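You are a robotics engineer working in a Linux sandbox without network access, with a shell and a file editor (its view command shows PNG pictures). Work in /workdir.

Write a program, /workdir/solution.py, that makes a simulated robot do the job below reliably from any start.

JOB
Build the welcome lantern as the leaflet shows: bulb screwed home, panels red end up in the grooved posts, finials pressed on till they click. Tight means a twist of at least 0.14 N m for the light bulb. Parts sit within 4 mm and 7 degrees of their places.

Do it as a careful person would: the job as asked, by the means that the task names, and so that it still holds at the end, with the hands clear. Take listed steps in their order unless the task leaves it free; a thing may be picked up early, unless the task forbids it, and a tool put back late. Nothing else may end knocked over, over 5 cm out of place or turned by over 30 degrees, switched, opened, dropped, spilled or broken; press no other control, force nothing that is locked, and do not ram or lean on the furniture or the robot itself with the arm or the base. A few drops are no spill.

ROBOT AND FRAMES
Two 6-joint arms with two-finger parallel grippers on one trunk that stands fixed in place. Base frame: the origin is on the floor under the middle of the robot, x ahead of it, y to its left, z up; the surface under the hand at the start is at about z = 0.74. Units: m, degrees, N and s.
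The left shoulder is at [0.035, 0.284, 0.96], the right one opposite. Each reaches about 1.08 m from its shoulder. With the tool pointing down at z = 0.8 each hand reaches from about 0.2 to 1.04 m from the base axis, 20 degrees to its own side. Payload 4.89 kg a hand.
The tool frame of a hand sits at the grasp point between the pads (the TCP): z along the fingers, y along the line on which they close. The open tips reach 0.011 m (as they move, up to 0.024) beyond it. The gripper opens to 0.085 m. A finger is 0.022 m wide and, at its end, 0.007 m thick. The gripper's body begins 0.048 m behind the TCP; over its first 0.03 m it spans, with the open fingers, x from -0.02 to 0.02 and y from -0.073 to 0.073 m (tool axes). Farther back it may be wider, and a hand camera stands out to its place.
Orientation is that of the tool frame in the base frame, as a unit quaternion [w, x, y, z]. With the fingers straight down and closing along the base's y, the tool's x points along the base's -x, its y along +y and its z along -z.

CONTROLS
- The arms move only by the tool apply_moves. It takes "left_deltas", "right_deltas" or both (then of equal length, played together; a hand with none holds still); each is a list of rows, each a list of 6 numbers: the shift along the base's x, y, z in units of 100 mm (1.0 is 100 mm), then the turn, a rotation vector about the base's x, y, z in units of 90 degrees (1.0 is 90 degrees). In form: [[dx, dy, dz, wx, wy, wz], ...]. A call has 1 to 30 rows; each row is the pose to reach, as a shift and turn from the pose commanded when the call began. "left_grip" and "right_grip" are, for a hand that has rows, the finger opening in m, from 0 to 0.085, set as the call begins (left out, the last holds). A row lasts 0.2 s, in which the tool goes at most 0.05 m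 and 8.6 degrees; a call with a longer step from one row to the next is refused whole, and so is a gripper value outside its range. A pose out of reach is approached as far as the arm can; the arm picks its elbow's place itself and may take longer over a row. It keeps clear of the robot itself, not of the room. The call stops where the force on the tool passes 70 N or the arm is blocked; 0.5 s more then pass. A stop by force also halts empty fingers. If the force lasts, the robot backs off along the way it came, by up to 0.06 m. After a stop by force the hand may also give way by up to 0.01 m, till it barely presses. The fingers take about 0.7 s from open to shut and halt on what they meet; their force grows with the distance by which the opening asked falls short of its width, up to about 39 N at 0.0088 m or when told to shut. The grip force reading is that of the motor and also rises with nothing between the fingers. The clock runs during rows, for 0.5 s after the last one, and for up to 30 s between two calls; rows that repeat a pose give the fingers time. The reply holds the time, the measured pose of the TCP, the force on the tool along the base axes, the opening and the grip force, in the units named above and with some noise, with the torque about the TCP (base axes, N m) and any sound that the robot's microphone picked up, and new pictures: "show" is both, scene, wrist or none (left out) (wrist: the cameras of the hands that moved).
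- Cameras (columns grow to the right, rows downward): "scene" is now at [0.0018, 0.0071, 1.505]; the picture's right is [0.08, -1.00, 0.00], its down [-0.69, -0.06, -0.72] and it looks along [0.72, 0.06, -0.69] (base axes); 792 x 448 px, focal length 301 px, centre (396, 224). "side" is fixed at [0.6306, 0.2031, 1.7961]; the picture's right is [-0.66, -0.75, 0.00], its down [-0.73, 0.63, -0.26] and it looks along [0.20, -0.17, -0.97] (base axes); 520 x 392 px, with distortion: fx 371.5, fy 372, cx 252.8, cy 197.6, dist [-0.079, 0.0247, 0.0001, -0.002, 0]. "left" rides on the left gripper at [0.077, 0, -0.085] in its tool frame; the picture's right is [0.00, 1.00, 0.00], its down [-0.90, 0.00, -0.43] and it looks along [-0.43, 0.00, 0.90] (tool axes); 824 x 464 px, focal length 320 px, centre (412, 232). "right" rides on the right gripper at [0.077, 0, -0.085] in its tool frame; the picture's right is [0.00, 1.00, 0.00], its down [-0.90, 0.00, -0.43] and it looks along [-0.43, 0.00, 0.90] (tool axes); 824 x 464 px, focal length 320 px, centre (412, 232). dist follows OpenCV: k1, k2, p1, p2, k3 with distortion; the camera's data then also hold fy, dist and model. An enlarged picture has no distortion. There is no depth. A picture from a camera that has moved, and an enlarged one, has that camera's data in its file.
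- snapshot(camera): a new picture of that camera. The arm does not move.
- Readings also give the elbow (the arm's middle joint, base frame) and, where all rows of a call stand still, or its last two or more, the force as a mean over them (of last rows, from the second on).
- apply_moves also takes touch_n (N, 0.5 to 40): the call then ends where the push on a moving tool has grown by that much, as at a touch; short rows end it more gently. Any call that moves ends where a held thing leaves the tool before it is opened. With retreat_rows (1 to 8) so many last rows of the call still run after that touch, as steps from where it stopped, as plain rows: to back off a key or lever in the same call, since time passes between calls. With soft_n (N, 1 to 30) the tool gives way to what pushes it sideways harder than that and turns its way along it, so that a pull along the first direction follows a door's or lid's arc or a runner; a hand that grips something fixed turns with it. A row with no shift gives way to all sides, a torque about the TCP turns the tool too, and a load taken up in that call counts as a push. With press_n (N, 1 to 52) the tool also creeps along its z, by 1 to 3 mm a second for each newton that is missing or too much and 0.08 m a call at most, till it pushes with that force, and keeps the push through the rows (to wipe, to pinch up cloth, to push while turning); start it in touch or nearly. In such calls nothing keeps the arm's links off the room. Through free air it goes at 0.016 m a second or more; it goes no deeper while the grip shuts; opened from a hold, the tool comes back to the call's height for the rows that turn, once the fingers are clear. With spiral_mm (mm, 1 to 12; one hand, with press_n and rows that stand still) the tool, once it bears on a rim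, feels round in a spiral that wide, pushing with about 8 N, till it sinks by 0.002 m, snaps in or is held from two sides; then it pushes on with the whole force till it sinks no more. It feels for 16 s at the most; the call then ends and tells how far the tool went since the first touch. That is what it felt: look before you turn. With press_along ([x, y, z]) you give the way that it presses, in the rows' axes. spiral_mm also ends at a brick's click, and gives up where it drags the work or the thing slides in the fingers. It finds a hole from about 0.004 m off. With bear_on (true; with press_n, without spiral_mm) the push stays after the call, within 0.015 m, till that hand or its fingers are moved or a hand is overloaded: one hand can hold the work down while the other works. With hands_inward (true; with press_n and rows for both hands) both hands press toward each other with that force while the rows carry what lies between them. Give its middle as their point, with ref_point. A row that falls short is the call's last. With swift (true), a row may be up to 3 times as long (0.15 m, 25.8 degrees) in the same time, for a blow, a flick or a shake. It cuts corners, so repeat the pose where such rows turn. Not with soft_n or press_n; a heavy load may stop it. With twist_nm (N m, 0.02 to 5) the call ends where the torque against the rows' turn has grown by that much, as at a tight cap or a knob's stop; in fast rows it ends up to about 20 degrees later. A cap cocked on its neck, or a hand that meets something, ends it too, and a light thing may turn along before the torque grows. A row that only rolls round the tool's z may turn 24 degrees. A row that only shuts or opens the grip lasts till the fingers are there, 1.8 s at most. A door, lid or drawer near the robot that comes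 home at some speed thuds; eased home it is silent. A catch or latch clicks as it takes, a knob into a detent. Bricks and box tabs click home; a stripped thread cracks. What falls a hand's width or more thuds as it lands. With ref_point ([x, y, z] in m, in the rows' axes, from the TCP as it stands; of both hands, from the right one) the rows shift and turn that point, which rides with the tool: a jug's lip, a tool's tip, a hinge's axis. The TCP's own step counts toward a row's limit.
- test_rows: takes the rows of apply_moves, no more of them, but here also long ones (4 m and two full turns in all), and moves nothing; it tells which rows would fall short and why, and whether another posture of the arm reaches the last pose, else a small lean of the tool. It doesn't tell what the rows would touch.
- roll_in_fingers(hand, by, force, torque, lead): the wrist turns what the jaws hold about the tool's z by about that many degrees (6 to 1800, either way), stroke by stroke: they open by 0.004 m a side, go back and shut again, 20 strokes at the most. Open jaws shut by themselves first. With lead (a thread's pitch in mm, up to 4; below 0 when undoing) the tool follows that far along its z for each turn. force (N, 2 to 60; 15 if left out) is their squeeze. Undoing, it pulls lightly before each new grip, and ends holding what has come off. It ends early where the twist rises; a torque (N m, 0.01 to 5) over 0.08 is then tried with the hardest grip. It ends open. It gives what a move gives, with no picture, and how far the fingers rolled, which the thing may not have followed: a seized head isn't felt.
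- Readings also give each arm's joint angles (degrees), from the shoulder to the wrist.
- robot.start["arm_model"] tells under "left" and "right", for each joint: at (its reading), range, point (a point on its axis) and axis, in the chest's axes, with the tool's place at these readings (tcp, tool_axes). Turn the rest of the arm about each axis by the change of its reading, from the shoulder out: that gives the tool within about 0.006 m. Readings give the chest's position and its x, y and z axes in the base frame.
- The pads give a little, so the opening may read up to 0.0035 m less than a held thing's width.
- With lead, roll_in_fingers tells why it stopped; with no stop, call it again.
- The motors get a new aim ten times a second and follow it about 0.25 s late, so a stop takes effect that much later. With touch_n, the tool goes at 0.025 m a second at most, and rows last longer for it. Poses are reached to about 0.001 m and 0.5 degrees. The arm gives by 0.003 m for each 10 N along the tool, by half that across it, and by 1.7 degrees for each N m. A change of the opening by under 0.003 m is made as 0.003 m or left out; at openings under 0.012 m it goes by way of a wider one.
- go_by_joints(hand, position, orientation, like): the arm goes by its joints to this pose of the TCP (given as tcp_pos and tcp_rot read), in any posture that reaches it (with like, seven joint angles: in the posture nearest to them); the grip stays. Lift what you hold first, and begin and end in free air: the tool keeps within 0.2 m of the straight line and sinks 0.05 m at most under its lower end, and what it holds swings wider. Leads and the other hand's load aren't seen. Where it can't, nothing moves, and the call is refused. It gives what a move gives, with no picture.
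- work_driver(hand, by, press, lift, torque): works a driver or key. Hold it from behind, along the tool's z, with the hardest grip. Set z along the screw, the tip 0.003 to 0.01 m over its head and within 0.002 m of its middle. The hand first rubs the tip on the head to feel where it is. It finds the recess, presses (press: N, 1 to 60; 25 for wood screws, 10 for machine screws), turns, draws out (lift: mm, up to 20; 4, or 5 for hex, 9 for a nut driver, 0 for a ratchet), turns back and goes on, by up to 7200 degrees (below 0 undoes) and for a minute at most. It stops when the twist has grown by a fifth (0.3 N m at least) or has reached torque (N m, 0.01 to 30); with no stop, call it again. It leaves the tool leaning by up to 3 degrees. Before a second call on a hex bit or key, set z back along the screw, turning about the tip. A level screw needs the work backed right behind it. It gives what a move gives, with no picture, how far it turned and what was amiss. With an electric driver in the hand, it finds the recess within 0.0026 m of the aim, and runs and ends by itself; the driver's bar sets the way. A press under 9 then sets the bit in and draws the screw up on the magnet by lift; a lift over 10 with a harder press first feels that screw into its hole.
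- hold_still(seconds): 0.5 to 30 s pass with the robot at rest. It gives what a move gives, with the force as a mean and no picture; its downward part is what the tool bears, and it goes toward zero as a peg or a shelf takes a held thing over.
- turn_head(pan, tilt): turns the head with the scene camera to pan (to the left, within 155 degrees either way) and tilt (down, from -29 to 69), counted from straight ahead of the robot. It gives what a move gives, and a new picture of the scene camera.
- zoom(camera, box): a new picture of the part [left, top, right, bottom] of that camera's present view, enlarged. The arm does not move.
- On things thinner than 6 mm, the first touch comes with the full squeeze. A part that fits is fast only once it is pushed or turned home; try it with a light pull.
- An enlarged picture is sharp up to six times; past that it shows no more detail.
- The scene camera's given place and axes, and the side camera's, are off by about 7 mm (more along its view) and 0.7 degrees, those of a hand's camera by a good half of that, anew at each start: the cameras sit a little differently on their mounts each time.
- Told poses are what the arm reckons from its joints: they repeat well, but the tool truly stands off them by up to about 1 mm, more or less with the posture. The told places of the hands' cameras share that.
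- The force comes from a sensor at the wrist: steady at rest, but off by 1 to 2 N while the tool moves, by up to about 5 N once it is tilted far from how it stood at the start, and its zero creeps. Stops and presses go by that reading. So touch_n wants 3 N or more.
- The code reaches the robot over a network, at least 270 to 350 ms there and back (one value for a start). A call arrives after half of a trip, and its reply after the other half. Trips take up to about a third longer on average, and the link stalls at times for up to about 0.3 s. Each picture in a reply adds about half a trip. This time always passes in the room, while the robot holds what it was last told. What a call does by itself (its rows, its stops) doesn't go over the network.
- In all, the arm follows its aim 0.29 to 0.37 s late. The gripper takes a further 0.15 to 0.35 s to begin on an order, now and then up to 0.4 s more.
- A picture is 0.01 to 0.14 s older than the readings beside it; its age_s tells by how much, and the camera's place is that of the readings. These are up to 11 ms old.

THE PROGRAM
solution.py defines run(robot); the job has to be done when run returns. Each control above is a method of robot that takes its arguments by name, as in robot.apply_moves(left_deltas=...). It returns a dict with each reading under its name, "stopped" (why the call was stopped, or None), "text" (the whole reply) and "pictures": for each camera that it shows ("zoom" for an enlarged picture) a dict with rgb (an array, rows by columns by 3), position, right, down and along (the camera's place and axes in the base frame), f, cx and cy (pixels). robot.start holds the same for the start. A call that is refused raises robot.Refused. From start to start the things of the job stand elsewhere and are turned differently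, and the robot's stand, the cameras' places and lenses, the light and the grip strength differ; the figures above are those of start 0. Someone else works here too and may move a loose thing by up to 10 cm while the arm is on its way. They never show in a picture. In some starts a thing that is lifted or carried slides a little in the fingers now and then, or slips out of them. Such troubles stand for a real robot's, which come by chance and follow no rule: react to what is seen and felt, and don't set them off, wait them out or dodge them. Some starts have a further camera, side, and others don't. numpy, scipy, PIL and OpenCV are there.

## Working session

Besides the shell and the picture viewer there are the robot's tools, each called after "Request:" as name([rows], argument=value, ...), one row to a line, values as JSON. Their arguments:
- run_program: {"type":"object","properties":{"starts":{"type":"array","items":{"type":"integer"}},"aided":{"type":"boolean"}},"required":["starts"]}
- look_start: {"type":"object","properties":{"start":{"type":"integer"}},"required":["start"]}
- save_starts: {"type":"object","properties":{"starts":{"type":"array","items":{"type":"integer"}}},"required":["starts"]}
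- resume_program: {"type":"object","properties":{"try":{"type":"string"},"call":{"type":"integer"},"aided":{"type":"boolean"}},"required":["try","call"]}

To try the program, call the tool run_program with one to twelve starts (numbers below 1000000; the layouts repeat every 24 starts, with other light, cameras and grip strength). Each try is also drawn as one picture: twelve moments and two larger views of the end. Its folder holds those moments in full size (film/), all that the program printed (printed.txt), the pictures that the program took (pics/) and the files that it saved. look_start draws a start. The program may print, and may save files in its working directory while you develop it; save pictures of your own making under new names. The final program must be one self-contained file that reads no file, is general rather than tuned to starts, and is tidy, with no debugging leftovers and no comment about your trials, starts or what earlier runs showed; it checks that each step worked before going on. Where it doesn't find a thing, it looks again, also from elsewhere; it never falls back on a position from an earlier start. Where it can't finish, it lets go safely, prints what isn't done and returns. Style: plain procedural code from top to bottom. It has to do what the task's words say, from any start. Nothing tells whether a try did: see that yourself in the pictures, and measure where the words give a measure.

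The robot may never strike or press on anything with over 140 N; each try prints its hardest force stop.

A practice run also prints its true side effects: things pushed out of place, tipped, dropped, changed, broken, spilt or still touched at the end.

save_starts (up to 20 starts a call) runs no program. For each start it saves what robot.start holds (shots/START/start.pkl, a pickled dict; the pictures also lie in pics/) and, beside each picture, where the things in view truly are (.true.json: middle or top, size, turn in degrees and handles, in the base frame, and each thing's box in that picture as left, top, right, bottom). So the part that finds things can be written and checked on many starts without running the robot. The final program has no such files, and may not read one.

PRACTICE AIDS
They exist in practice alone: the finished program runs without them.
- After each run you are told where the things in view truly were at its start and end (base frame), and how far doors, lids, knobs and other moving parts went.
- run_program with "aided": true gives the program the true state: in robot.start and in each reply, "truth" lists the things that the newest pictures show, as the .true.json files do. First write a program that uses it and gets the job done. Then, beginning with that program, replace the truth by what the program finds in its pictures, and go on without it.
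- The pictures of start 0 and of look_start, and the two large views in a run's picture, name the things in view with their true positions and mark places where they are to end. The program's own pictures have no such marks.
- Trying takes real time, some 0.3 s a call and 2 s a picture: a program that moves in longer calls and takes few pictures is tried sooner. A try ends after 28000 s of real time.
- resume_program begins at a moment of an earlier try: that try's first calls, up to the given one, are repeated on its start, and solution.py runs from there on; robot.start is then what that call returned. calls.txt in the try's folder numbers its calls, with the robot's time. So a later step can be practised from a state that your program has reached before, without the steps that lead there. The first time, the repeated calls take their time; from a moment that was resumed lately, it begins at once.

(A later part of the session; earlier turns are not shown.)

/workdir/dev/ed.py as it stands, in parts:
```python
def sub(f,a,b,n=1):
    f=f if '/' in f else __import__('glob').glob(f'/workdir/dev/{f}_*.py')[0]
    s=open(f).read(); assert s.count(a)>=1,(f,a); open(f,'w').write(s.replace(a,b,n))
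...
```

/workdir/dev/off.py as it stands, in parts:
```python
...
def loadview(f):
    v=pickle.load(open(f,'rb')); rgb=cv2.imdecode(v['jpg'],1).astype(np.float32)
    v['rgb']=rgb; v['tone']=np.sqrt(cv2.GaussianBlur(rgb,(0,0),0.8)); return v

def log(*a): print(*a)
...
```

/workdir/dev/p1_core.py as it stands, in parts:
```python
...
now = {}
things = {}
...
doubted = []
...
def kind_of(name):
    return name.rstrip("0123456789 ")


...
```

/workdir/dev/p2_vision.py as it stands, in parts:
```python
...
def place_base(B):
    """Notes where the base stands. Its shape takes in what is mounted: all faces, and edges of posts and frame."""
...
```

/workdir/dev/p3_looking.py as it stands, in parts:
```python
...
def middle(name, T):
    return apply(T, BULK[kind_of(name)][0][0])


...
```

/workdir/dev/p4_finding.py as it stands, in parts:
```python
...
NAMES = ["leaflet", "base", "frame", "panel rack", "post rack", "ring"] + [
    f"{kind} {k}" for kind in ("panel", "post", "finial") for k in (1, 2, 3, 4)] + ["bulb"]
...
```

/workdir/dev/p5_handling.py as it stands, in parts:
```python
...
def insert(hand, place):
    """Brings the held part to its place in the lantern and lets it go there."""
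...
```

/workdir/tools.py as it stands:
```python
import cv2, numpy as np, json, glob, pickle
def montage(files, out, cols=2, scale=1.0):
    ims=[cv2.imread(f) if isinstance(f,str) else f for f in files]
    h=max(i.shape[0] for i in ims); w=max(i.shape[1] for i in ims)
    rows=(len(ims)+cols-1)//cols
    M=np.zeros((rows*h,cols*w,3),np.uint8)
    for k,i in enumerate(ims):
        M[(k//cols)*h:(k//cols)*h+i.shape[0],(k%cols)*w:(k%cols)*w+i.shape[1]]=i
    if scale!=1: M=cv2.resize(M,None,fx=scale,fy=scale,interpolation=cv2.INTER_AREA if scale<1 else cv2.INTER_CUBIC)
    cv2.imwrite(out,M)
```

```bash
cd /workdir && cat dev/dbg.py dev/e15.py dev/build.sh dev/off.py dev/ed.py dev/t10.py
```

```text
# ---- development only
import pickle, time
def log(*a):
    with open('log.txt', 'a') as f: print(*a, file=f)
def rep(h, tag=''):
    log(tag, 't', now['t'], 'pos', now[h + '_tcp_pos'], 'F', now[h + '_force'], 'T', now[h + '_torque'], 'w', now[h + '_width'], 'gf', now[h + '_grip_force'], [l for l in now['text'].split('\n') if not l.startswith(('left_', 'right_', 't:', 'chest', 'head', 'left joints', 'right joints'))])
def truth(name):
    return [(t['centre'], t['yaw'], t['tilt']) for t in now.get('truth', []) if name in t['name']]
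def begin(robot):
    now['robot'] = robot; now.update(robot.start)
def keep(name, reply):
    for k, p in reply['pictures'].items():
        q = dict(p); q['rgb'] = cv2.imencode('.png', p['rgb'])[1]
        pickle.dump(dict(q, truth=reply.get('truth')), open(f'{name}_{k}.pkl', 'wb'))
def overlay(view, items):
    im = np.clip(view['rgb'][..., ::-1], 0, 255).astype(np.uint8).copy()
    for name, T in items:
        pts, _ = outline(view, name, T)
        for u in project(view, apply(T, pts)):
            cv2.circle(im, tuple(int(a) for a in np.round((u - 0.5) * 16)), 18, (0, 255, 0), -1, cv2.LINE_AA, 4)
    return im
def fmt(T):
    return '(%.3f %.3f %.3f) yaw %.0f lean %.0f>%.0f' % (*T[:3, 3], heading(T[:3, 0]), lean(T), heading(T[:3, 2]))
def keepview(view, tag):
    now['nv'] = now.get('nv', 0) + 1
    v = {k: x for k, x in view.items() if k not in ('tone', 'rgb') and isinstance(k, str)}
    v['jpg'] = cv2.imencode('.png', view['rgb'].astype(np.uint8))[1]; v['truth'] = now.get('truth'); v['held'] = dict(held)
    pickle.dump(v, open('v%03d_%s.pkl' % (now['nv'], tag.replace(' ', '')), 'wb'))
def show(view, items, tag):
    keepview(view, tag)
    cv2.imwrite('o%03d_%s.jpg' % (now['nv'], tag.replace(' ', '')), overlay(view, items))
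def scene(P, k=6):
    c = now['scam']; d = np.array(P) - c['position']; z = d @ c['along']
    u, v = 396 + c['f'] * (d @ c['right']) / z, 224 + c['f'] * (d @ c['down']) / z
    call('zoom', camera='scene', box=[float(a) for a in (u - 396 / k, v - 224 / k, u + 396 / k, v + 224 / k)])
K0 = {'left': [0, -.0013, .003, -.0033, -.0019, -.0039], 'right': [-.0002, -.00302, -.00622, .00132, .00065, .00348]}
def cal0():
    for h, k in K0.items(): mount_error[h] = nudge(np.r_[k[:3], -np.degrees(k[3:])])
def nearest_truth(name, T, views=None):
    c = [t for t in (sum((v.get('truth') or [] for v in views), []) if views else now.get('truth') or []) if t['name'].endswith(kind_of(name))]
    if not c: return ''
    m = apply(T, {'post': (0, 0, -.064), 'bulb': (0, 0, -.0145), 'base': (0, 0, -.002)}.get(kind_of(name), BULK[kind_of(name)][0][0]))
    t = min(c, key=lambda t: np.linalg.norm(np.array(t['centre']) - m))
    return 'err %s yaw %s tilt %s' % (((m - t['centre']) * 1000).round().astype(int), int(t['yaw']), t['tilt'])
def note(tag, hand, view, items, share):
    view = dict(view, around=dict(view['around'], **dict(items)))
    show(view, items, tag)
    log('%3d t%4.0f' % (now['nv'], now['t']), tag, hand, fmt(items[0][1]) if items else '', 'share %.2f' % share, nearest_truth(*items[0]) if items else '')
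RESUME = None
def save_state(tag):
    pickle.dump(dict(things=things, mounted=mounted, held=held, mount_error=mount_error, done=done, t=now['t'],
                     now={k: now[k] for k in ('table', 'table top', 'turn', 'taken from', 't grip', 'base was') if k in now}), open(f'state_{tag}.pkl', 'wb'))
def load_state(robot, path):
    begin(robot); s = pickle.load(open(path, 'rb'))
    for k in ('things', 'mounted', 'held', 'mount_error'): globals()[k].update(s[k])
    now.update(s['now']); done.update(s['done']); place_base(things['base'])
_call, _come_clear = call, come_clear
def call(control, **a):
    reply = _call(control, **a); now['ncall'] = now.get('ncall', 0) + 1; return reply
def come_clear():
    _come_clear(); call('hold_still', seconds=0.5); save_state(now['ncall']); log('STATE', now['ncall'], now['t'])
def true_pose(kind):
    return [(np.round(t['centre'], 4).tolist(), t['yaw'], t['tilt']) for t in now.get('truth', []) if t['name'].endswith(kind)]
# practice: the fingers are opened on purpose somewhere in a carry
DROP = {'panel': 0.6, 'post': 0.35, 'frame': 0.5, 'bulb': 0.3, 'ring': 0.3, 'finial': 0.1}
_play, _pick_up = play, pick_up
def pick_up(hand, name, grip):
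    rng = now.setdefault('rng', np.random.default_rng(int(now['robot'].start['left_tcp_pos'][0] * 1e4) + int(now['robot'].start['right_tcp_pos'][1] * -1e4)))
    first = name not in now.setdefault('had', set()); now['had'].add(name)
    now['doom'] = int(rng.integers(3, 34)) if first and rng.random() < DROP.get(kind_of(name), 0) else None
    _pick_up(hand, name, grip)
def play(hand, poses, grip=None, **options):
    k = now.get('doom')
    if hand not in held or k is None or 'touch_n' in options or len(poses) < 4:
        if 'touch_n' in options and hand in held: now['doom'] = None
        return _play(hand, poses, grip, **options)
    if k >= len(poses) - 1:
        now['doom'] = max(k - len(poses), 1); return _play(hand, poses, grip, **options)
    _play(hand, poses[:k], grip); now['doom'] = None
    name, g = held.pop(hand); log('DROPPED', name, 'at', fmt(tool(hand) @ g))
    _play(hand, poses[k:k + 4], opening(hand) + 0.012)
    raise Trouble(f'the {kind_of(name)} was dropped for practice')
#!/bin/bash
# usage: dev/build.sh [eN ...]  -> pieces + dbg + experiments;  dev/build.sh final -> pieces without the lines marked #D
cd /workdir
if [ "$1" = final ]; then cat dev/p[0-9]_*.py | grep -v '#D$' > solution.py
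else cat dev/p[0-9]_*.py dev/dbg.py $(for e in "$@"; do echo dev/$e.py; done) > solution.py; fi
python3 -c "import ast;ast.parse(open('solution.py').read())"
import sys, json, glob, os; sys.path.insert(0,'/workdir')
from tools import montage
for _f in sorted(glob.glob('/workdir/dev/p[0-9]_*.py'))+['/workdir/dev/dbg.py']:
    exec(compile(open(_f).read(), _f, 'exec'))
def settool(hand, T, width=.085):
    q = Rotation.from_matrix(T[:3,:3]).as_quat(); now[hand+'_tcp_pos']=T[:3,3]; now[hand+'_tcp_rot']=[q[3],*q[:3]]; now[hand+'_width']=width
now['table']=shift(0.45,0,TABLE)
for _h in SIDE: settool(_h, parked(_h))
def fake(hand, p, width=0.085):
    axes = np.array([p["right"], p["down"], p["along"]], float).T
    C = shift(*p['position']); C[:3,:3]=Rotation.from_matrix(axes).as_matrix()
    T = C @ inv(HAND_CAMERA); q = Rotation.from_matrix(T[:3,:3]).as_quat()
    now[hand+'_tcp_pos']=T[:3,3]; now[hand+'_tcp_rot']=[q[3],*q[:3]]; now[hand+'_width']=width
    return view_of(hand, p)
def loadpng(hand, f, width=0.085):
    p=json.load(open(f[:-4]+'.json')); p['rgb']=cv2.imread(f)[...,::-1].copy(); return fake(hand,p,width)
def loadpkl(hand, f, width=0.085):
    p=pickle.load(open(f,'rb'))
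    if p['rgb'].ndim<3: p['rgb']=cv2.imdecode(p['rgb'],1)
    v=fake(hand,p,p.get('opening',width)); v['truth']=p.get('truth'); return v
def loadview(f):
    v=pickle.load(open(f,'rb')); rgb=cv2.imdecode(v['jpg'],1).astype(np.float32)
    v['rgb']=rgb; v['tone']=np.sqrt(cv2.GaussianBlur(rgb,(0,0),0.8)); return v

def log(*a): print(*a)
def survey_data(s, run='017'):
    vs=[loadview(f) for f in sorted(glob.glob(f'/workdir/runs/{run}_start{s}/v*survey.pkl'))][:6]
    seen=[]
    for t in sum((v['truth'] for v in vs), []):
        if not any(q['name']==t['name'] and np.linalg.norm(np.subtract(q['centre'],t['centre']))<.01 for q in seen): seen.append(t)
    return vs, seen
def plan_picture(extra=(), out='/tmp/plan.png'):
    im=np.full((520,1000,3),255,np.uint8); px=lambda P:(np.c_[500-P[:,1]*800,520-(P[:,0]-.5)*800]).astype(np.int32)
    cv2.polylines(im,[px(apply(now['table'],[(0,-1,0),(0,1,0)]))],False,(0,0,0),1)
    for n,T in list(things.items())+list(extra):
        for m,h in BULK[kind_of(n)]:
            P=apply(T,lattice(*[(a-b,a+b) for a,b in zip(m,h)])); cv2.polylines(im,[cv2.convexHull(px(P))],True,(200,0,0) if n in things and T is things[n] else (0,0,255),1)
    cv2.imwrite(out,im); return im
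def sub(f,a,b,n=1):
    f=f if '/' in f else __import__('glob').glob(f'/workdir/dev/{f}_*.py')[0]
    s=open(f).read(); assert s.count(a)>=1,(f,a); open(f,'w').write(s.replace(a,b,n))
def redef(f,name,text):
    """replace a top-level function (or append it after another one when name is 'after X')"""
    import re
    f=__import__('glob').glob(f'/workdir/dev/{f}_*.py')[0]; s=open(f).read()
    after=name.startswith('after '); name=name.split()[-1]
    m=re.search(r'^def '+name+r'\(.*?(?=\n\n\n|\Z)',s,re.S|re.M); assert m,name
    new=(m.group(0).rstrip('\n')+'\n\n\n' if after else '')+text.strip('\n')
    rest=s[m.end():]
    if not text.strip(): rest=rest[3:]
    open(f,'w').write(s[:m.start()]+new+(rest or '\n'))
# replay all examine sequences of runs; print the weak or wrong ones
exec(open('/workdir/dev/off.py').read())
import re,time
def sequences(run):
    seq=[]
    for f in sorted(glob.glob(f'runs/{run}/v*examine*.pkl')):
        k=int(os.path.basename(f)[1:4]); nm=re.sub(r'(\d)$',r' \1',f.split('examine')[1][:-4])
        if seq and (k!=seq[-1][0]+1 or nm!=seq[-1][1]): yield seq; seq=[]
        seq.append((k,nm,f))
    if seq: yield seq
for a in sys.argv[1:]:
    run,*only=a.split(':'); out=[]; t0=time.time()
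    def note(tag,hand,view,items,share):
        e=nearest_truth(*items[0]); err=np.linalg.norm(list(map(int,re.search(r'\[(.*?)\]',e).group(1).split()))) if e else 0
        out.append(share)
        if only or share<0.62 or err>2.5: print(run,k,len(vs),tag,fmt(items[0][1]),round(share,2),e)
    for seq in sequences(run):
        if only and seq[0][0] not in map(int,only): continue
        vs=[]
        for k,name,f in seq:
            v=loadview(f); now['truth']=v['truth']
            if vs and (v['hand']!=vs[-1]['hand'] or np.ptp(vs[-1]['robot'][:4,:3],axis=0).max()<0.08): vs=[]
            if not vs: things.clear(); things.update(v['around'])
            vs.append(v)
            try: examine(name,vs)
            except Trouble: break
    print(run,len(out),'median',np.median(out).round(2),'%.0fs'%(time.time()-t0))
```

```bash
cd /workdir && for s in 75 80 83 74; do echo "#### $s"; grep -n -E "TROUBLE|DROPPED|SLIP" runs/024_start$s/log.txt | cut -c1-150 | head -14; done; grep -n -B3 -A6 "TROUBLE post 3" runs/024_start75/log.txt | cut -c1-200 | head -60
```

```text
#### 75
113:DROPPED post 1 at (0.720 0.199 0.962) yaw -143 lean 0>-135
114:TROUBLE post 1 the post was dropped for practice
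150:TROUBLE post 3 the post is not where it was seen
161:TROUBLE post 3 the post is not where it was seen
172:TROUBLE post 3 the post is not where it was seen
183:TROUBLE post 3 the post is not where it was seen
206:TROUBLE post 3 the post is not where it was seen
217:TROUBLE post 3 the post is not where it was seen
228:TROUBLE post 3 the post is not where it was seen
239:TROUBLE post 3 the post is not where it was seen
250:TROUBLE post 3 the post is not where it was seen
261:TROUBLE post 3 the post is not where it was seen
272:TROUBLE post 3 the post is not where it was seen
283:TROUBLE post 3 the post is not where it was seen
#### 80
117:TROUBLE post 2 the post is not where it was seen
129:TROUBLE post 2 the post is not where it was seen
141:TROUBLE post 2 the post is not where it was seen
153:TROUBLE post 2 the post is not where it was seen
170:SLIP post 3 at (0.765 0.094 1.085) yaw 41 lean 2>-138 after 5.4 s
171:TROUBLE post 3 the post slipped out of the fingers
206:TROUBLE post 2 the post is not where it was seen
217:TROUBLE post 2 the post is not where it was seen
228:TROUBLE post 2 the post is not where it was seen
239:TROUBLE post 2 the post is not where it was seen
250:TROUBLE post 2 the post is not where it was seen
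261:TROUBLE post 2 the post is not where it was seen
272:TROUBLE post 2 the post is not where it was seen
284:TROUBLE post 2 the post is not where it was seen
#### 83
67:DROPPED finial 3 at (0.628 0.049 0.810) yaw 19 lean 81>6
68:TROUBLE base the finial was dropped for practice
92:DROPPED ring at (0.891 -0.005 0.766) yaw -178 lean 0>-179
93:TROUBLE ring the ring was dropped for practice
138:DROPPED post 1 at (0.801 0.208 0.961) yaw 15 lean 0>98
139:TROUBLE post 1 the post was dropped for practice
191:DROPPED post 3 at (0.892 0.419 0.923) yaw -106 lean 0>-106
192:TROUBLE post 3 the post was dropped for practice
204:TROUBLE post 3 the post is not where it was seen
228:TROUBLE post 4 the post is not where it was seen
239:TROUBLE post 4 the post is not where it was seen
250:TROUBLE post 4 the post is not where it was seen
261:TROUBLE post 4 the post is not where it was seen
272:TROUBLE post 4 the post is not where it was seen
#### 74
105:SLIP post 1 at (0.774 0.258 0.951) yaw -135 lean 0>-124 after 6.7 s
106:TROUBLE post 1 the post slipped out of the fingers
142:TROUBLE post 3 the post is not where it was seen
154:TROUBLE post 3 the post is not where it was seen
166:TROUBLE post 3 the post is not where it was seen
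178:TROUBLE post 3 the post is not where it was seen
202:TROUBLE post 3 the post is not where it was seen
213:TROUBLE post 3 the post is not where it was seen
224:TROUBLE post 3 the post is not where it was seen
240:DROPPED post 3 at (0.922 0.402 0.949) yaw -2 lean 0>-91
241:TROUBLE post 3 the post was dropped for practice
253:TROUBLE post 3 the post is not where it was seen
265:TROUBLE post 3 the post is not where it was seen
277:TROUBLE post 3 the post is not where it was seen
147-===== post 3 770.3
148- 66 t 781 examine post 3 left (0.881 0.311 0.892) yaw -177 lean 0>0 share 0.56 err [0 0 0] yaw 3 tilt 0
149- 67 t 787 examine post 3 left (0.881 0.311 0.892) yaw -177 lean 0>0 share 0.43 err [0 0 0] yaw 3 tilt 0
150:TROUBLE post 3 the post is not where it was seen
151-STATE 277 795.3
152-===== search 795.3
153-  edge share post 3 0.53
154-  found post 3 (0.878 0.312 0.898) yaw -110 lean 13>162 merit 0.59 err [11 -4  8] yaw 3 tilt 0
155-  found finial 1 (0.696 -0.210 0.740) yaw 148 lean 0>0 merit 0.85 err [0 2 0] yaw -90 tilt 0
156-  found finial 2 (0.988 -0.127 0.748) yaw -8 lean 84>-8 merit 0.84 err [2 0 1] yaw 3 tilt 84
--
158-  found finial 4 (0.682 -0.404 0.748) yaw 141 lean 84>141 merit 0.81 err [ 2 -2  1] yaw -37 tilt 84
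159-===== post 3 839.3
160- 74 t 851 examine post 3 left (0.881 0.312 0.898) yaw -105 lean 13>167 share 0.16 err [14 -3  8] yaw 3 tilt 0
161:TROUBLE post 3 the post is not where it was seen
162-STATE 296 858.5
163-===== search 858.5
164-  edge share post 3 0.24
165-  found post 3 (0.935 -0.657 0.907) yaw -155 lean 63>125 merit 0.58 err [ 216 -639   42] yaw 79 tilt 0
166-  found finial 1 (1.012 -0.130 0.748) yaw -179 lean 84>-179 merit 0.85 err [ 2 -2  1] yaw 3 tilt 84
167-  found finial 2 (0.863 -0.130 0.748) yaw 57 lean 84>57 merit 0.84 err [2 3 1] yaw 61 tilt 84
--
169-  found finial 4 (0.696 -0.210 0.740) yaw -122 lean 0>0 merit 0.81 err [0 2 0] yaw -90 tilt 0
170-===== post 3 901.8
171- 81 t 915 examine post 3 right (0.935 -0.659 0.907) yaw -156 lean 63>124 share 0.03 err [ 215 -642   42] yaw 79 tilt 0
172:TROUBLE post 3 the post is not where it was seen
173-STATE 315 924.3
174-===== search 924.3
175-  edge share post 3 0.47
176-  found post 3 (0.873 0.313 0.903) yaw 173 lean 19>169 merit 0.59 err [13 -2 14] yaw 3 tilt 0
177-  found finial 1 (0.864 -0.130 0.748) yaw 59 lean 84>59 merit 0.84 err [2 3 1] yaw 61 tilt 84
178-  found finial 2 (0.697 -0.210 0.740) yaw 82 lean 0>0 merit 0.84 err [1 2 0] yaw -90 tilt 0
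--
180-  found finial 4 (0.662 -0.389 0.748) yaw -38 lean 84>-38 merit 0.81 err [ 1 -2  1] yaw -37 tilt 84
181-===== post 3 968.0
182- 88 t 979 examine post 3 left (0.877 0.312 0.903) yaw 177 lean 19>173 share 0.21 err [16 -2 14] yaw 3 tilt 0
183:TROUBLE post 3 the post is not where it was seen
184-STATE 334 986.6
185-===== search 986.6
186-  edge share post 3 0.44
187-  found post 3 (0.876 0.299 0.901) yaw -129 lean 20>-126 merit 0.56 err [ 7  5 13] yaw 3 tilt 0
188-  found finial 1 (0.988 -0.131 0.748) yaw 13 lean 84>13 merit 0.85 err [2 0 1] yaw 3 tilt 84
189-  found finial 2 (0.876 -0.113 0.748) yaw -127 lean 84>-127 merit 0.84 err [1 1 1] yaw 61 tilt 84
--
203-103 t1099 seated post 4 right (0.645 -0.044 0.900) yaw -11 lean 0>-14 share 0.77 err [1 0 0] yaw -12 tilt 0
204-===== post 3 1098.9
205-104 t1110 examine post 3 left (0.882 0.312 0.901) yaw -133 lean 20>-130 share 0.20 err [15 17 13] yaw 3 tilt 0
206:TROUBLE post 3 the post is not where it was seen
207-STATE 383 1117.3
208-===== search 1117.3
209-  edge share post 3 0.32
210-  found post 3 (0.780 -0.668 0.968) yaw -90 lean 50>120 merit 0.56 err [  52 -645   91] yaw 79 tilt 0
211-  found finial 1 (0.664 -0.387 0.748) yaw -45 lean 84>-45 merit 0.84 err [ 2 -1  1] yaw -37 tilt 84
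212-  found finial 2 (0.863 -0.130 0.748) yaw 54 lean 84>54 merit 0.84 err [2 3 1] yaw 61 tilt 84
--
214-  found finial 4 (0.696 -0.214 0.740) yaw 106 lean 0>0 merit 0.82 err [ 0 -2  0] yaw -90 tilt 0
215-===== post 3 1160.8
216-111 t1171 examine post 3 right (0.774 -0.682 0.968) yaw -85 lean 50>125 share 0.03 err [  50 -657   91] yaw 79 tilt 0
217:TROUBLE post 3 the post is not where it was seen
218-STATE 402 1177.9
```

```bash
cd /workdir && python3 -c "
from tools import montage
import glob
fs=sorted(glob.glob('runs/024_start75/o06[67]*'))+sorted(glob.glob('runs/024_start80/o*examinepost2*'))[:2]
print(fs); montage(fs,'/tmp/m.png',2,0.9)"; sed -n 110,120p runs/024_start80/log.txt | cut -c1-180; sed -n 222,230p runs/024_start83/log.txt | cut -c1-180; sed -n 136,143p runs/024_start74/log.txt | cut -c1-180
```

```text
['runs/024_start75/o066_examinepost3.jpg', 'runs/024_start75/o067_examinepost3.jpg', 'runs/024_start80/o046_examinepost2.jpg', 'runs/024_start80/o047_examinepost2.jpg']
    in-hand [-1.  -0.2 -0.2] [-0.1  0.2  0.4] base [ 0.5 -0.4] cam [ 1.1 -0.6 -0.7] share 0.85
   lowered post 1 left 0.0 [0.2 0.6 0.5] side [0.2 0.7 0. ]
 44 t 566 seated post 1 left (0.774 0.043 0.900) yaw 169 lean 0>47 share 0.82 err [1 0 0] yaw 169 tilt 0
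 45 t 566 seated post 1 right (0.774 0.044 0.900) yaw 169 lean 0>-42 share 0.87 err [0 1 0] yaw 169 tilt 0
===== post 2 566.0
 46 t 577 examine post 2 left (0.912 0.372 0.892) yaw -175 lean 0>0 share 0.52 err [0 0 0] yaw 5 tilt 0
 47 t 581 examine post 2 left (0.912 0.373 0.892) yaw -175 lean 0>0 share 0.42 err [0 1 0] yaw 5 tilt 0
TROUBLE post 2 the post is not where it was seen
STATE 205 588.3
===== search 588.3
  edge share post 2 0.44
   lowered post 3 left 0.0006 [-0.9  0.2  1.2] side [0.  0.2 0.6]
112 t1186 seated post 3 left (0.638 0.026 0.901) yaw -65 lean 0>-68 share 0.81 err [0 1 1] yaw -65 tilt 0
113 t1186 seated post 3 right (0.637 0.026 0.900) yaw -64 lean 0>11 share 0.71 err [-1  1  0] yaw -65 tilt 0
===== post 4 1186.1
114 t1197 examine post 4 left (0.910 0.476 0.892) yaw 163 lean 0>0 share 0.57 err [0 1 0] yaw -17 tilt 0
115 t1203 examine post 4 left (0.910 0.476 0.892) yaw 163 lean 0>0 share 0.49 err [0 1 0] yaw -17 tilt 0
TROUBLE post 4 the post is not where it was seen
STATE 435 1210.2
===== search 1210.2
   lowered post 2 left -0.0003 [-0.7  0.   0.5] side [ 0.1 -0.1 -0.3]
 59 t 694 seated post 2 left (0.662 -0.060 0.900) yaw 6 lean 0>-40 share 0.84 err [1 0 0] yaw 6 tilt 0
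 60 t 694 seated post 2 right (0.661 -0.060 0.899) yaw 7 lean 0>102 share 0.86 err [ 0 -1 -1] yaw 6 tilt 0
===== post 3 694.1
 61 t 706 examine post 3 left (0.923 0.403 0.892) yaw 177 lean 0>0 share 0.55 err [0 1 0] yaw -3 tilt 0
 62 t 710 examine post 3 left (0.924 0.402 0.892) yaw 177 lean 0>0 share 0.50 err [1 0 0] yaw -3 tilt 0
TROUBLE post 3 the post is not where it was seen
STATE 253 718.2
```

View /tmp/m.png

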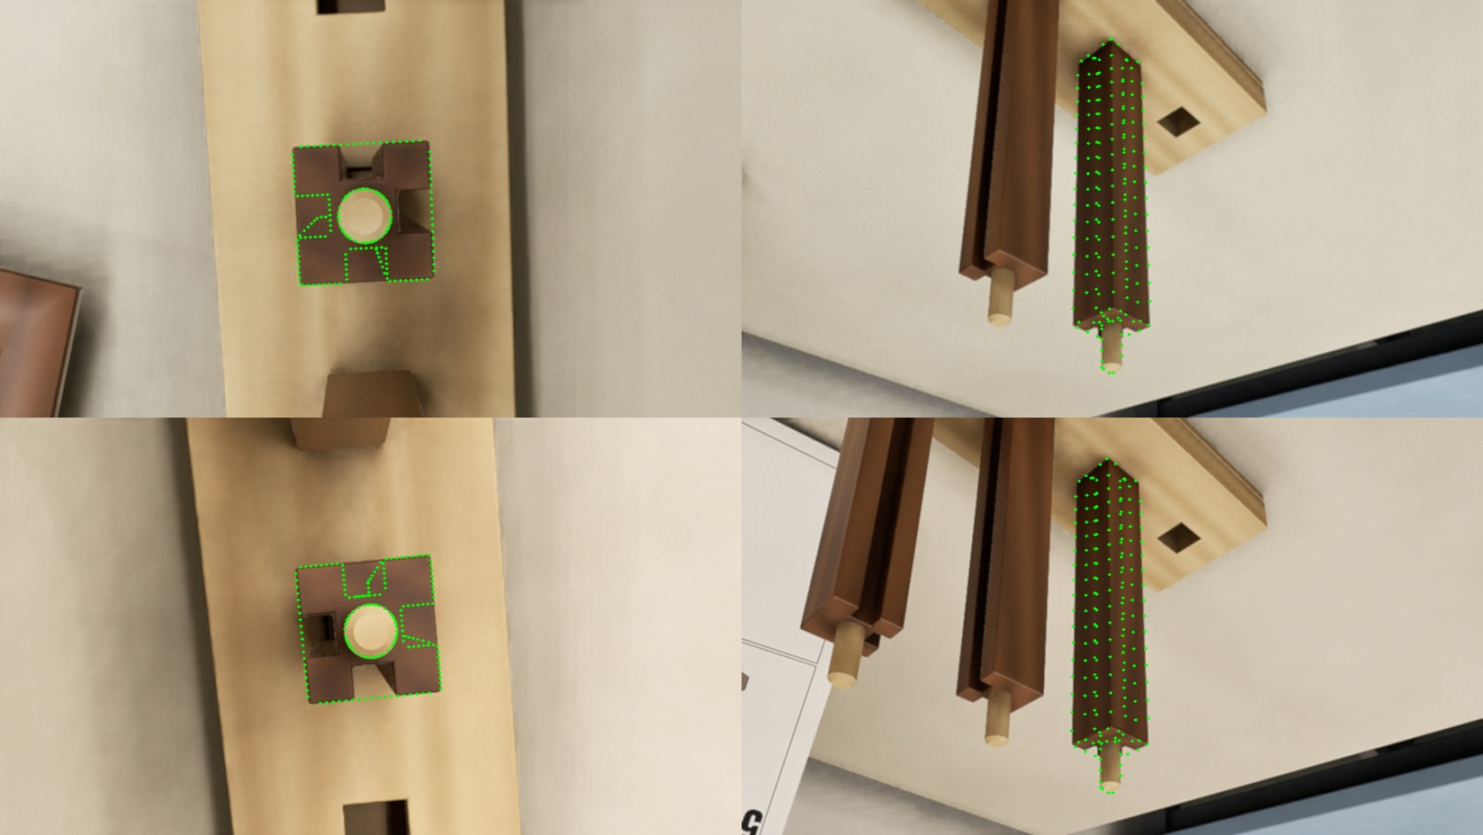

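```bash
cd /workdir && grep -h "SLIP" runs/0*/log.txt | cut -c1-120; for s in 72 73 76 78 79 81 82; do echo "#### $s"; grep -E "TROUBLE|DROPPED|SLIP" runs/024_start$s/log.txt | cut -c1-110 | uniq -c | head -14; done; ls runs/024_start72 | grep -v -E "^[ov][0-9]|state" ; ls runs/024_start72/film
```

```text
SLIP base at (0.733 -0.066 0.817) yaw 106 lean 0>173 after 3.8 s
SLIP ring at (0.634 -0.237 0.755) yaw 9 lean 0>-121 after 1.7 s
SLIP finial 3 at (0.679 -0.204 0.824) yaw -67 lean 83>-63 after 6.8 s
SLIP finial 3 at (0.762 -0.364 0.841) yaw 0 lean 58>-58 after 4.9 s
SLIP post 1 at (0.765 0.067 1.009) yaw 22 lean 0>-135 after 4.7 s
SLIP post 1 at (0.774 0.258 0.951) yaw -135 lean 0>-124 after 6.7 s
SLIP post 3 at (0.765 0.094 1.085) yaw 41 lean 2>-138 after 5.4 s
#### 72
      1 DROPPED bulb at (0.694 0.410 0.791) yaw -168 lean 73>-173
      1 TROUBLE bulb the bulb was dropped for practice
     11 TROUBLE bulb the bulb is not where it was seen
#### 73
      1 DROPPED bulb at (0.781 0.391 0.865) yaw 180 lean 72>176
      1 TROUBLE base the bulb was dropped for practice
      1 TROUBLE ring the fingers did not close on the ring
      1 TROUBLE ring the ring is not where it was seen
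      1 DROPPED post 4 at (0.790 0.033 1.095) yaw 126 lean 0>-151
      1 TROUBLE post 4 the post was dropped for practice
     11 TROUBLE post 4 the post is not where it was seen
#### 76
      1 DROPPED ring at (0.700 -0.211 0.816) yaw -48 lean 0>-8
      1 TROUBLE ring the ring was dropped for practice
      1 DROPPED bulb at (0.833 0.011 0.913) yaw -55 lean 52>-116
      1 TROUBLE bulb the bulb was dropped for practice
      1 DROPPED post 4 at (0.800 -0.050 0.964) yaw 134 lean 3>-15
      1 TROUBLE post 4 the post was dropped for practice
      1 DROPPED panel 2 at (0.851 -0.275 1.064) yaw 171 lean 2>81
      1 TROUBLE panel 2 the panel was dropped for practice
      1 DROPPED panel 4 at (0.939 -0.306 0.902) yaw 160 lean 3>-104
      1 TROUBLE panel 4 the panel was dropped for practice
#### 78
      1 TROUBLE base the ring is not where it was seen
      1 DROPPED ring at (0.749 -0.129 0.833) yaw 96 lean 0>-23
      1 TROUBLE base the ring was dropped for practice
      1 TROUBLE bulb the fingers did not close on the bulb
      1 DROPPED post 1 at (0.696 0.049 1.077) yaw 148 lean 0>-16
      1 TROUBLE post 1 the post was dropped for practice
      3 TROUBLE post 1 the post is not where it was seen
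      1 DROPPED post 2 at (0.634 -0.017 1.242) yaw -32 lean 0>-151
      1 TROUBLE post 2 the post was dropped for practice
      3 TROUBLE post 2 the post is not where it was seen
      1 DROPPED post 3 at (0.844 0.135 0.964) yaw -169 lean 0>11
      1 TROUBLE post 3 the post was dropped for practice
      1 TROUBLE post 3 the post is not where it was seen
      1 DROPPED post 4 at (0.761 0.111 1.083) yaw -23 lean 0>-45
#### 79
      1 DROPPED bulb at (0.669 0.069 0.788) yaw 92 lean 72>89
      1 TROUBLE base the bulb was dropped for practice
      4 TROUBLE base the bulb is not where it was seen
     12 TROUBLE bulb the bulb is not where it was seen
#### 81
      1 DROPPED finial 2 at (0.688 -0.134 0.795) yaw 21 lean 83>19
      1 TROUBLE base the finial was dropped for practice
      1 DROPPED post 1 at (0.772 0.048 0.960) yaw 172 lean 0>30
      1 TROUBLE post 1 the post was dropped for practice
      3 TROUBLE post 1 the post is not where it was seen
      1 DROPPED post 2 at (0.723 0.182 1.115) yaw -44 lean 0>113
      1 TROUBLE post 2 the post was dropped for practice
      3 TROUBLE post 2 the post is not where it was seen
      1 TROUBLE post 3 the base is not where it was seen
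      1 TROUBLE post 3 a pose is out of reach
      2 TROUBLE post 3 the post is not where it was seen
      4 TROUBLE post 4 the post is not where it was seen
      4 TROUBLE post 1 the post is not where it was seen
      4 TROUBLE post 2 the post is not where it was seen
#### 82
      1 DROPPED bulb at (0.975 0.037 0.787) yaw -146 lean 72>-162
      1 TROUBLE bulb the bulb was dropped for practice
     11 TROUBLE bulb the bulb is not where it was seen
calls.txt
film
film.png
log.txt
pics
printed.txt
solution.py
00_0s.png
01_41s.png
02_94s.png
03_129s.png
04_197s.png
05_285s.png
06_400s.png
07_565s.png
08_781s.png
09_915s.png
10_1080s.png
11_1239s.png
```

```bash
cd /workdir && python3 -c "
from tools import montage
import glob
fs=[]
for s in (72,73,76,78,81,82):
    z=sorted(glob.glob(f'runs/024_start{s}/pics/*.png'),key=lambda f:int(f.split('/')[-1].split('_')[0])); fs.append(z[-2])
print(fs); montage(fs,'/tmp/m.png',2,0.9)"
```

```text
['runs/024_start72/pics/452_right.png', 'runs/024_start73/pics/618_right.png', 'runs/024_start76/pics/1125_right.png', 'runs/024_start78/pics/994_zoom.png', 'runs/024_start81/pics/1000_zoom.png', 'runs/024_start82/pics/430_right.png']
```

View /tmp/m.png

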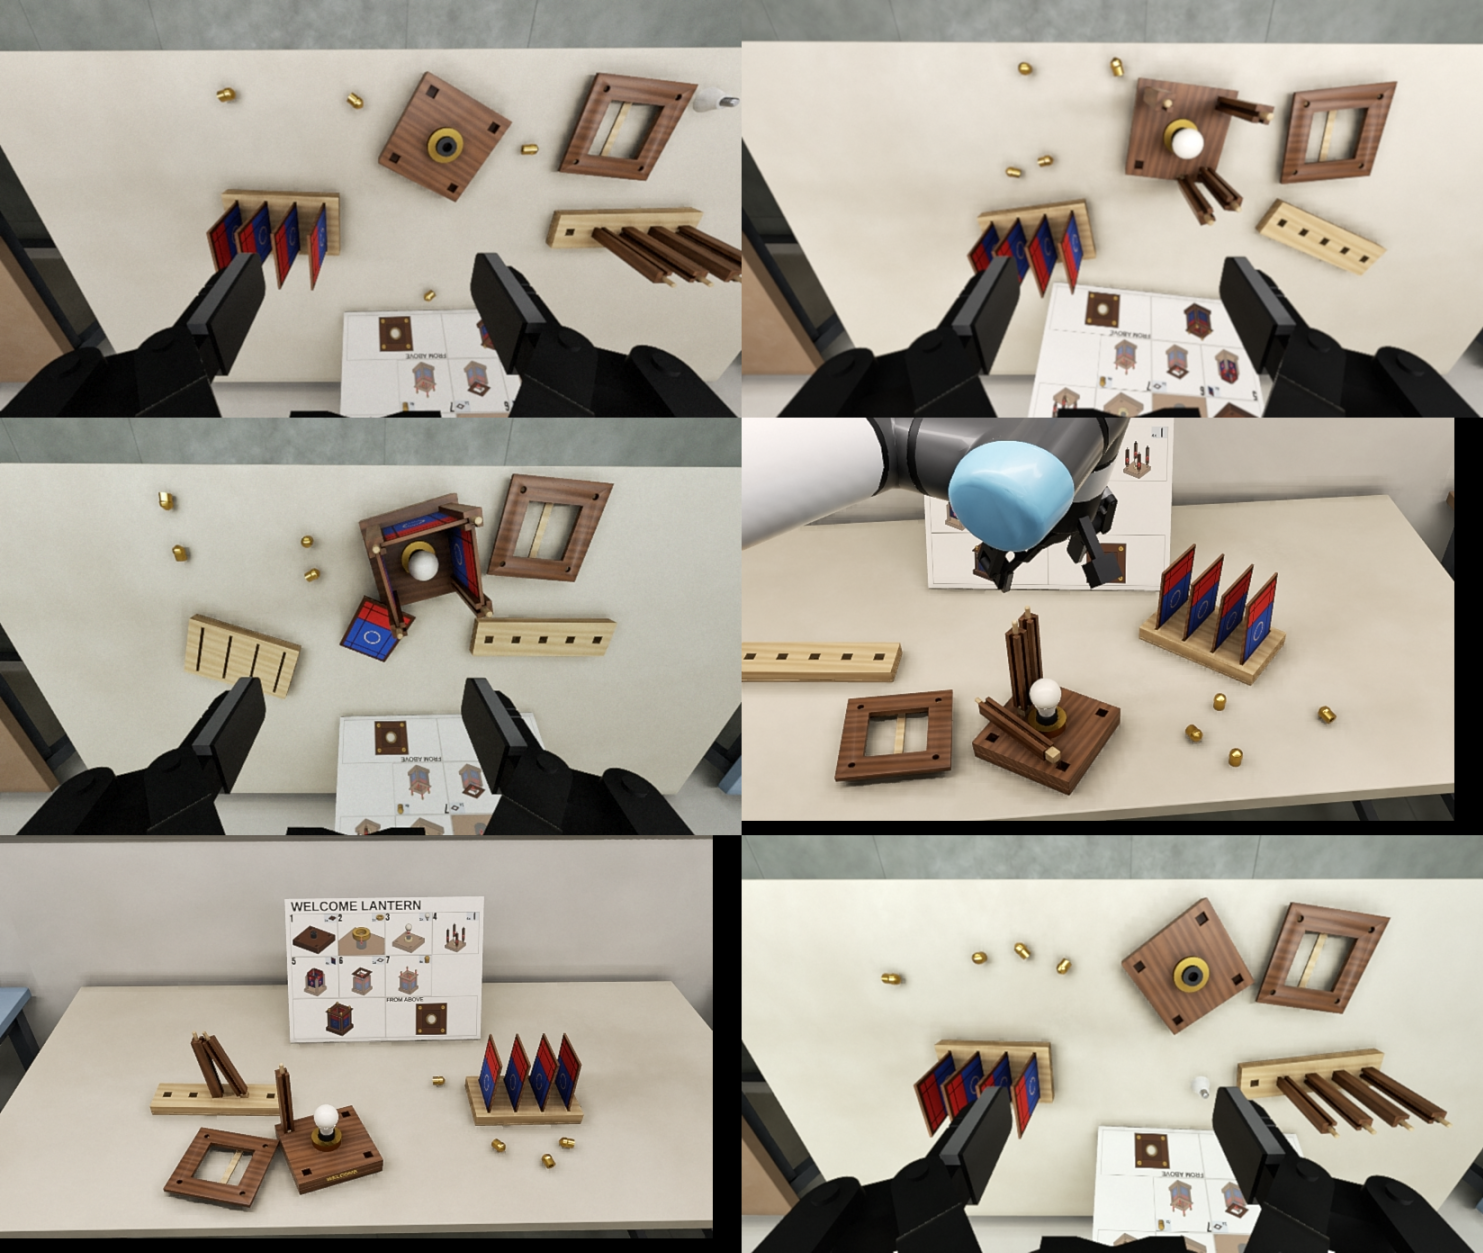

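```bash
cd /workdir
cat > dev/lost.py <<'E'
# the searches of earlier runs as test cases
exec(open('/workdir/dev/off.py').read())
import re, time
def cases(run, first_only=True):
    lines=open(f'/workdir/runs/{run}/log.txt').read().split('\n')
    files=sorted(glob.glob(f'/workdir/runs/{run}/v*survey.pkl'),key=lambda f:int(os.path.basename(f)[1:].split('_')[0]))
    g=0; seen=set()
    for k,l in enumerate(lines):
        if l.startswith('===== survey'): g+=1
        if l.startswith('===== search'):
            g+=1
            if lines[k-1].startswith('STATE') and len(files)>=6*g:
                n=lines[k-1].split()[1]; fresh=any(w in ' '.join(lines[k-3:k]) for w in ('DROPPED','SLIP'))
                if fresh or not first_only: yield g-1, f'/workdir/runs/{run}/state_{n}.pkl', files[6*g-6:6*g]
def setup(state, files):
    s=pickle.load(open(state,'rb'))
    for k in ('things','mounted','held','mount_error'): globals()[k].clear(); globals()[k].update(s[k])
    doubted.clear(); now.update(s['now'])
    if 'base' in things: place_base(things['base'])
    vs=[loadview(f) for f in files]; tr=[]
    for t in sum((v['truth'] for v in vs), []):
        if not any(q['name']==t['name'] and np.linalg.norm(np.subtract(q['centre'],t['centre']))<.005 for q in tr): tr.append(t)
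    return vs, tr
def unmatched(kind, tr):
    known=[middle(n,T) for n,T in things.items() if kind_of(n)==kind]
    return [t for t in tr if t['name'].endswith(kind) and all(np.linalg.norm(m-t['centre'])>.008 for m in known)]
E
cat > dev/t16.py <<'E'
exec(open('/workdir/dev/lost.py').read())
for run in sys.argv[1:]:
    for g,state,files in cases(run):
        vs,tr=setup(state,files)
        lost=[n for n in NAMES if n not in things]
        print(run,g,lost,[(np.round(t['centre'],3).tolist(),int(t['yaw']),t['tilt']) for k in {kind_of(n) for n in lost} for t in unmatched(k,tr)])
E
python3 dev/t16.py $(cd runs; ls -d 024_*) | cut -c1-220
```

```text
024_start72 1 ['bulb'] [([0.651, 0.407, 0.747], -169, 180)]
024_start73 1 ['bulb'] [([0.718, 0.488, 0.756], 125, 72)]
024_start74 1 ['post 1'] [([0.794, 0.221, 0.75], -60, 90)]
024_start74 9 ['post 3'] [([0.947, 0.279, 0.772], 20, 90)]
024_start75 1 ['post 1'] [([0.709, 0.178, 0.843], -154, 0)]
024_start76 1 ['ring'] [([0.718, -0.204, 0.747], 37, 0)]
024_start76 3 ['post 4'] [([0.89, -0.02, 0.75], -106, 90)]
024_start76 8 ['panel 4'] [([0.959, -0.216, 0.755], -17, 101)]
024_start77 3 ['frame'] [([0.71, 0.001, 0.904], -84, 0)]
024_start79 1 ['bulb'] [([0.671, 0.096, 0.746], 65, 180)]
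024_start80 5 ['post 3'] [([0.912, 0.372, 0.828], 5, 0), ([0.71, 0.163, 0.75], -79, 90)]
024_start81 1 ['finial 2'] [([0.777, 0.029, 0.749], -154, 82)]
024_start81 2 ['post 1'] [([0.776, 0.108, 0.836], -162, 0)]
024_start82 1 ['bulb'] [([0.932, 0.023, 0.746], 172, 180)]
024_start83 1 ['finial 3'] [([0.719, 0.156, 0.749], -86, 81)]
024_start83 2 ['ring'] [([0.894, -0.011, 0.747], 114, 0)]
024_start83 3 ['post 1'] [([0.834, 0.106, 0.75], 60, 90)]
024_start83 4 ['post 3'] [([0.89, 0.403, 0.843], -107, 0)]
```

```bash
cd /workdir && python3 - <<'E'
import sys; sys.path.insert(0,'dev')
from ed import *
sub('/workdir/dev/lost.py',"""        if l.startswith('===== survey'): g+=1
""","""        if l.startswith('===== survey'): g+=1; fresh=False
        if l.startswith(('DROPPED','SLIP')): fresh=True
""")
sub('/workdir/dev/lost.py',"n=lines[k-1].split()[1]; fresh=any(w in ' '.join(lines[k-3:k]) for w in ('DROPPED','SLIP'))","n=lines[k-1].split()[1]")
sub('/workdir/dev/lost.py',"files[6*g-6:6*g]\n","files[6*g-6:6*g]\n            fresh=False\n")
E
python3 dev/t16.py $(cd runs; ls -d 024_*) | cut -c1-220; grep -n -A12 "DROPPED panel 2" runs/024_start76/log.txt | cut -c1-170; grep -E "stroke|examine panel 2|found panel 2" runs/024_start76/log.txt | cut -c1-170 | head -30
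```

```text
024_start72 1 ['bulb'] [([0.651, 0.407, 0.747], -169, 180)]
024_start73 1 ['bulb'] [([0.718, 0.488, 0.756], 125, 72)]
024_start73 3 ['post 4'] [([0.781, 0.011, 0.851], 111, 0)]
024_start74 1 ['post 1'] [([0.794, 0.221, 0.75], -60, 90)]
024_start74 9 ['post 3'] [([0.947, 0.279, 0.772], 20, 90)]
024_start75 1 ['post 1'] [([0.709, 0.178, 0.843], -154, 0)]
024_start76 1 ['ring'] [([0.718, -0.204, 0.747], 37, 0)]
024_start76 2 ['bulb'] [([0.958, 0.012, 0.756], 99, 72)]
024_start76 3 ['post 4'] [([0.89, -0.02, 0.75], -106, 90)]
024_start76 4 ['panel 2'] [([0.843, -0.16, 0.758], 13, 76)]
024_start76 8 ['panel 4'] [([0.959, -0.216, 0.755], -17, 101)]
024_start77 1 ['bulb'] [([0.814, 0.037, 0.756], 118, 72)]
024_start77 2 ['panel 4'] [([0.881, 0.066, 0.742], -66, 90)]
024_start77 3 ['frame'] [([0.71, 0.001, 0.904], -84, 0)]
024_start78 2 ['ring'] [([0.743, -0.118, 0.747], 18, 180)]
024_start78 3 ['post 1'] [([0.736, 0.033, 0.851], 142, 0)]
024_start78 7 ['post 2'] [([0.736, 0.033, 0.851], 142, 0), ([0.698, 0.046, 0.78], 84, 90)]
024_start78 11 ['post 3'] [([0.736, 0.033, 0.851], 142, 0), ([0.837, 0.121, 0.821], -174, 0), ([0.698, 0.046, 0.78], 84, 90)]
024_start78 13 ['post 4'] [([0.736, 0.033, 0.851], 142, 0), ([0.405, 0.16, 0.01], 108, 90), ([0.699, 0.045, 0.78], 51, 90)]
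024_start79 1 ['bulb'] [([0.671, 0.096, 0.746], 65, 180)]
024_start80 5 ['post 3'] [([0.912, 0.372, 0.828], 5, 0), ([0.71, 0.163, 0.75], -79, 90)]
024_start81 1 ['finial 2'] [([0.777, 0.029, 0.749], -154, 82)]
024_start81 2 ['post 1'] [([0.776, 0.108, 0.836], -162, 0)]
024_start81 6 ['post 2'] [([0.776, 0.108, 0.836], -162, 0), ([0.296, 0.11, 0.01], -48, 90)]
024_start82 1 ['bulb'] [([0.932, 0.023, 0.746], 172, 180)]
024_start83 1 ['finial 3'] [([0.719, 0.156, 0.749], -86, 81)]
024_start83 2 ['ring'] [([0.894, -0.011, 0.747], 114, 0)]
024_start83 3 ['post 1'] [([0.834, 0.106, 0.75], 60, 90)]
024_start83 4 ['post 3'] [([0.89, 0.403, 0.843], -107, 0)]
245:DROPPED panel 2 at (0.851 -0.275 1.064) yaw 171 lean 2>81
246-      > apply_moves 1329.5 None ['heard: thud']
247-TROUBLE panel 2 the panel was dropped for practice
248-STATE 500 1336.5
249-===== search 1336.5
250-  edge share panel 2 0.84
251-  found panel 2 (0.830 -0.101 0.772) yaw -167 lean 76>103 merit 0.86 err [ 0 -1 -1] yaw 13 tilt 76
252-  found finial 1 (0.732 -0.367 0.748) yaw 12 lean 84>12 merit 0.82 err [ 3 -2  1] yaw -61 tilt 81
253-  found finial 2 (0.637 -0.449 0.740) yaw 25 lean 0>0 merit 0.78 err [ 5 -1  3] yaw 174 tilt 84
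254-  found finial 3 (0.741 -0.224 0.748) yaw -62 lean 84>-62 merit 0.77 err [ 1 -4  1] yaw -61 tilt 84
255-  found finial 4 (0.689 -0.236 0.740) yaw 1 lean 0>0 merit 0.76 err [-1  0  0] yaw -91 tilt 0
256-===== panel 2 1379.2
257-134 t1391 examine panel 2 right (0.830 -0.101 0.772) yaw -167 lean 76>103 share 0.92 err [ 0 -2 -1] yaw 13 tilt 76
125 t1300 examine panel 2 right (0.884 -0.442 0.873) yaw 158 lean 0>0 share 0.88 err [-4 -1  0] yaw -22 tilt 3
126 t1305 examine panel 2 right (0.889 -0.440 0.873) yaw 158 lean 3>68 share 0.84 err [ 0 -1  0] yaw -22 tilt 3
127 t1309 examine panel 2 right (0.889 -0.439 0.873) yaw 158 lean 3>68 share 0.70 err [ 0 -1  0] yaw -22 tilt 3
  found panel 2 (0.830 -0.101 0.772) yaw -167 lean 76>103 merit 0.86 err [ 0 -1 -1] yaw 13 tilt 76
134 t1391 examine panel 2 right (0.830 -0.101 0.772) yaw -167 lean 76>103 share 0.92 err [ 0 -2 -1] yaw 13 tilt 76
135 t1396 examine panel 2 right (0.830 -0.101 0.773) yaw -167 lean 76>103 share 0.85 err [ 0 -2  0] yaw 13 tilt 76
   stroke right [102.769   0.265  -0.162] 5 of 66 [102.769   0.296  -0.13 ] None [-0.2 -3.8  6.2]
  found panel 2 (0.834 -0.091 0.774) yaw -162 lean 75>108 merit 0.87 err [1 0 0] yaw 18 tilt 75
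142 t1475 examine panel 2 right (0.834 -0.091 0.774) yaw -162 lean 75>108 share 0.90 err [ 1 -1  0] yaw 18 tilt 75
143 t1481 examine panel 2 right (0.834 -0.091 0.774) yaw -162 lean 75>108 share 0.86 err [ 1 -1  0] yaw 18 tilt 75
   stroke right [107.819   0.275  -0.15 ] 5 of 65 [ 1.07819e+02  3.06000e-01 -1.00000e-01] None [-2.1 -3.   5.2]
  found panel 2 (0.829 -0.082 0.775) yaw -150 lean 75>120 merit 0.87 err [ 0 -1 -1] yaw 30 tilt 75
150 t1560 examine panel 2 right (0.829 -0.083 0.775) yaw -150 lean 75>120 share 0.92 err [ 0 -2 -1] yaw 30 tilt 75
151 t1565 examine panel 2 right (0.829 -0.083 0.776) yaw -150 lean 75>120 share 0.85 err [ 0 -1  0] yaw 30 tilt 75
   stroke right [119.779   0.282  -0.136] 5 of 62 [ 1.19779e+02  3.06000e-01 -9.00000e-02] None [ 1.3 -2.5  5.1]
  found panel 2 (0.821 -0.073 0.775) yaw 46 lean 74>136 merit 0.88 err [ 1 -1 -1] yaw 46 tilt 74
   stroke right [73.288  0.382 -0.218] 5 of 73 [73.288  0.426 -0.17 ] None [-0.8  1.1  0.9]
   stroke right [73.199  0.382 -0.217] 5 of 73 [73.199  0.426 -0.17 ] None [-0.7  1.4  0.5]
   stroke right [73.135  0.383 -0.216] 5 of 71 [73.135  0.426 -0.17 ] None [-1.1  0.6 -0.3]
204 t2065 examine panel 2 right (0.821 -0.074 0.775) yaw 46 lean 74>136 share 0.87 err [ 0 -2 -1] yaw 46 tilt 75
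205 t2071 examine panel 2 right (0.821 -0.073 0.776) yaw 46 lean 75>136 share 0.84 err [ 0 -2  0] yaw 46 tilt 75
   stroke right [ 1.36474e+02  2.87000e-01 -1.16000e-01] 5 of 60 [ 1.36474e+02  3.16000e-01 -4.00000e-02] None [-1.6 -1.2  3.4]
  found panel 2 (0.809 -0.064 0.768) yaw -114 lean 81>155 merit 0.89 err [1 0 0] yaw 66 tilt 81
212 t2151 examine panel 2 right (0.808 -0.066 0.768) yaw -114 lean 81>155 share 0.85 err [ 0 -1  0] yaw 66 tilt 81
213 t2158 examine panel 2 right (0.808 -0.065 0.769) yaw -114 lean 81>155 share 0.85 err [ 0 -1  1] yaw 66 tilt 81
   stroke right [ 1.56366e+02  2.87000e-01 -9.20000e-02] 5 of 56 [ 1.56366e+02  3.06000e-01 -4.00000e-02] None [-0.8 -2.8  5.3]
  found panel 2 (0.809 -0.063 0.768) yaw 67 lean 81>156 merit 0.88 err [ 1  0 -1] yaw 66 tilt 81
220 t2238 examine panel 2 right (0.808 -0.064 0.768) yaw 67 lean 81>155 share 0.78 err [ 0 -2 -1] yaw 66 tilt 81
221 t2244 examine panel 2 right (0.808 -0.064 0.768) yaw 67 lean 81>155 share 0.81 err [ 1 -1  1] yaw 66 tilt 81
   stroke right [ 1.56612e+02  2.88000e-01 -9.00000e-02] 5 of 56 [ 1.56612e+02  3.06000e-01 -4.00000e-02] None [-0.7 -1.9  4.3]
```

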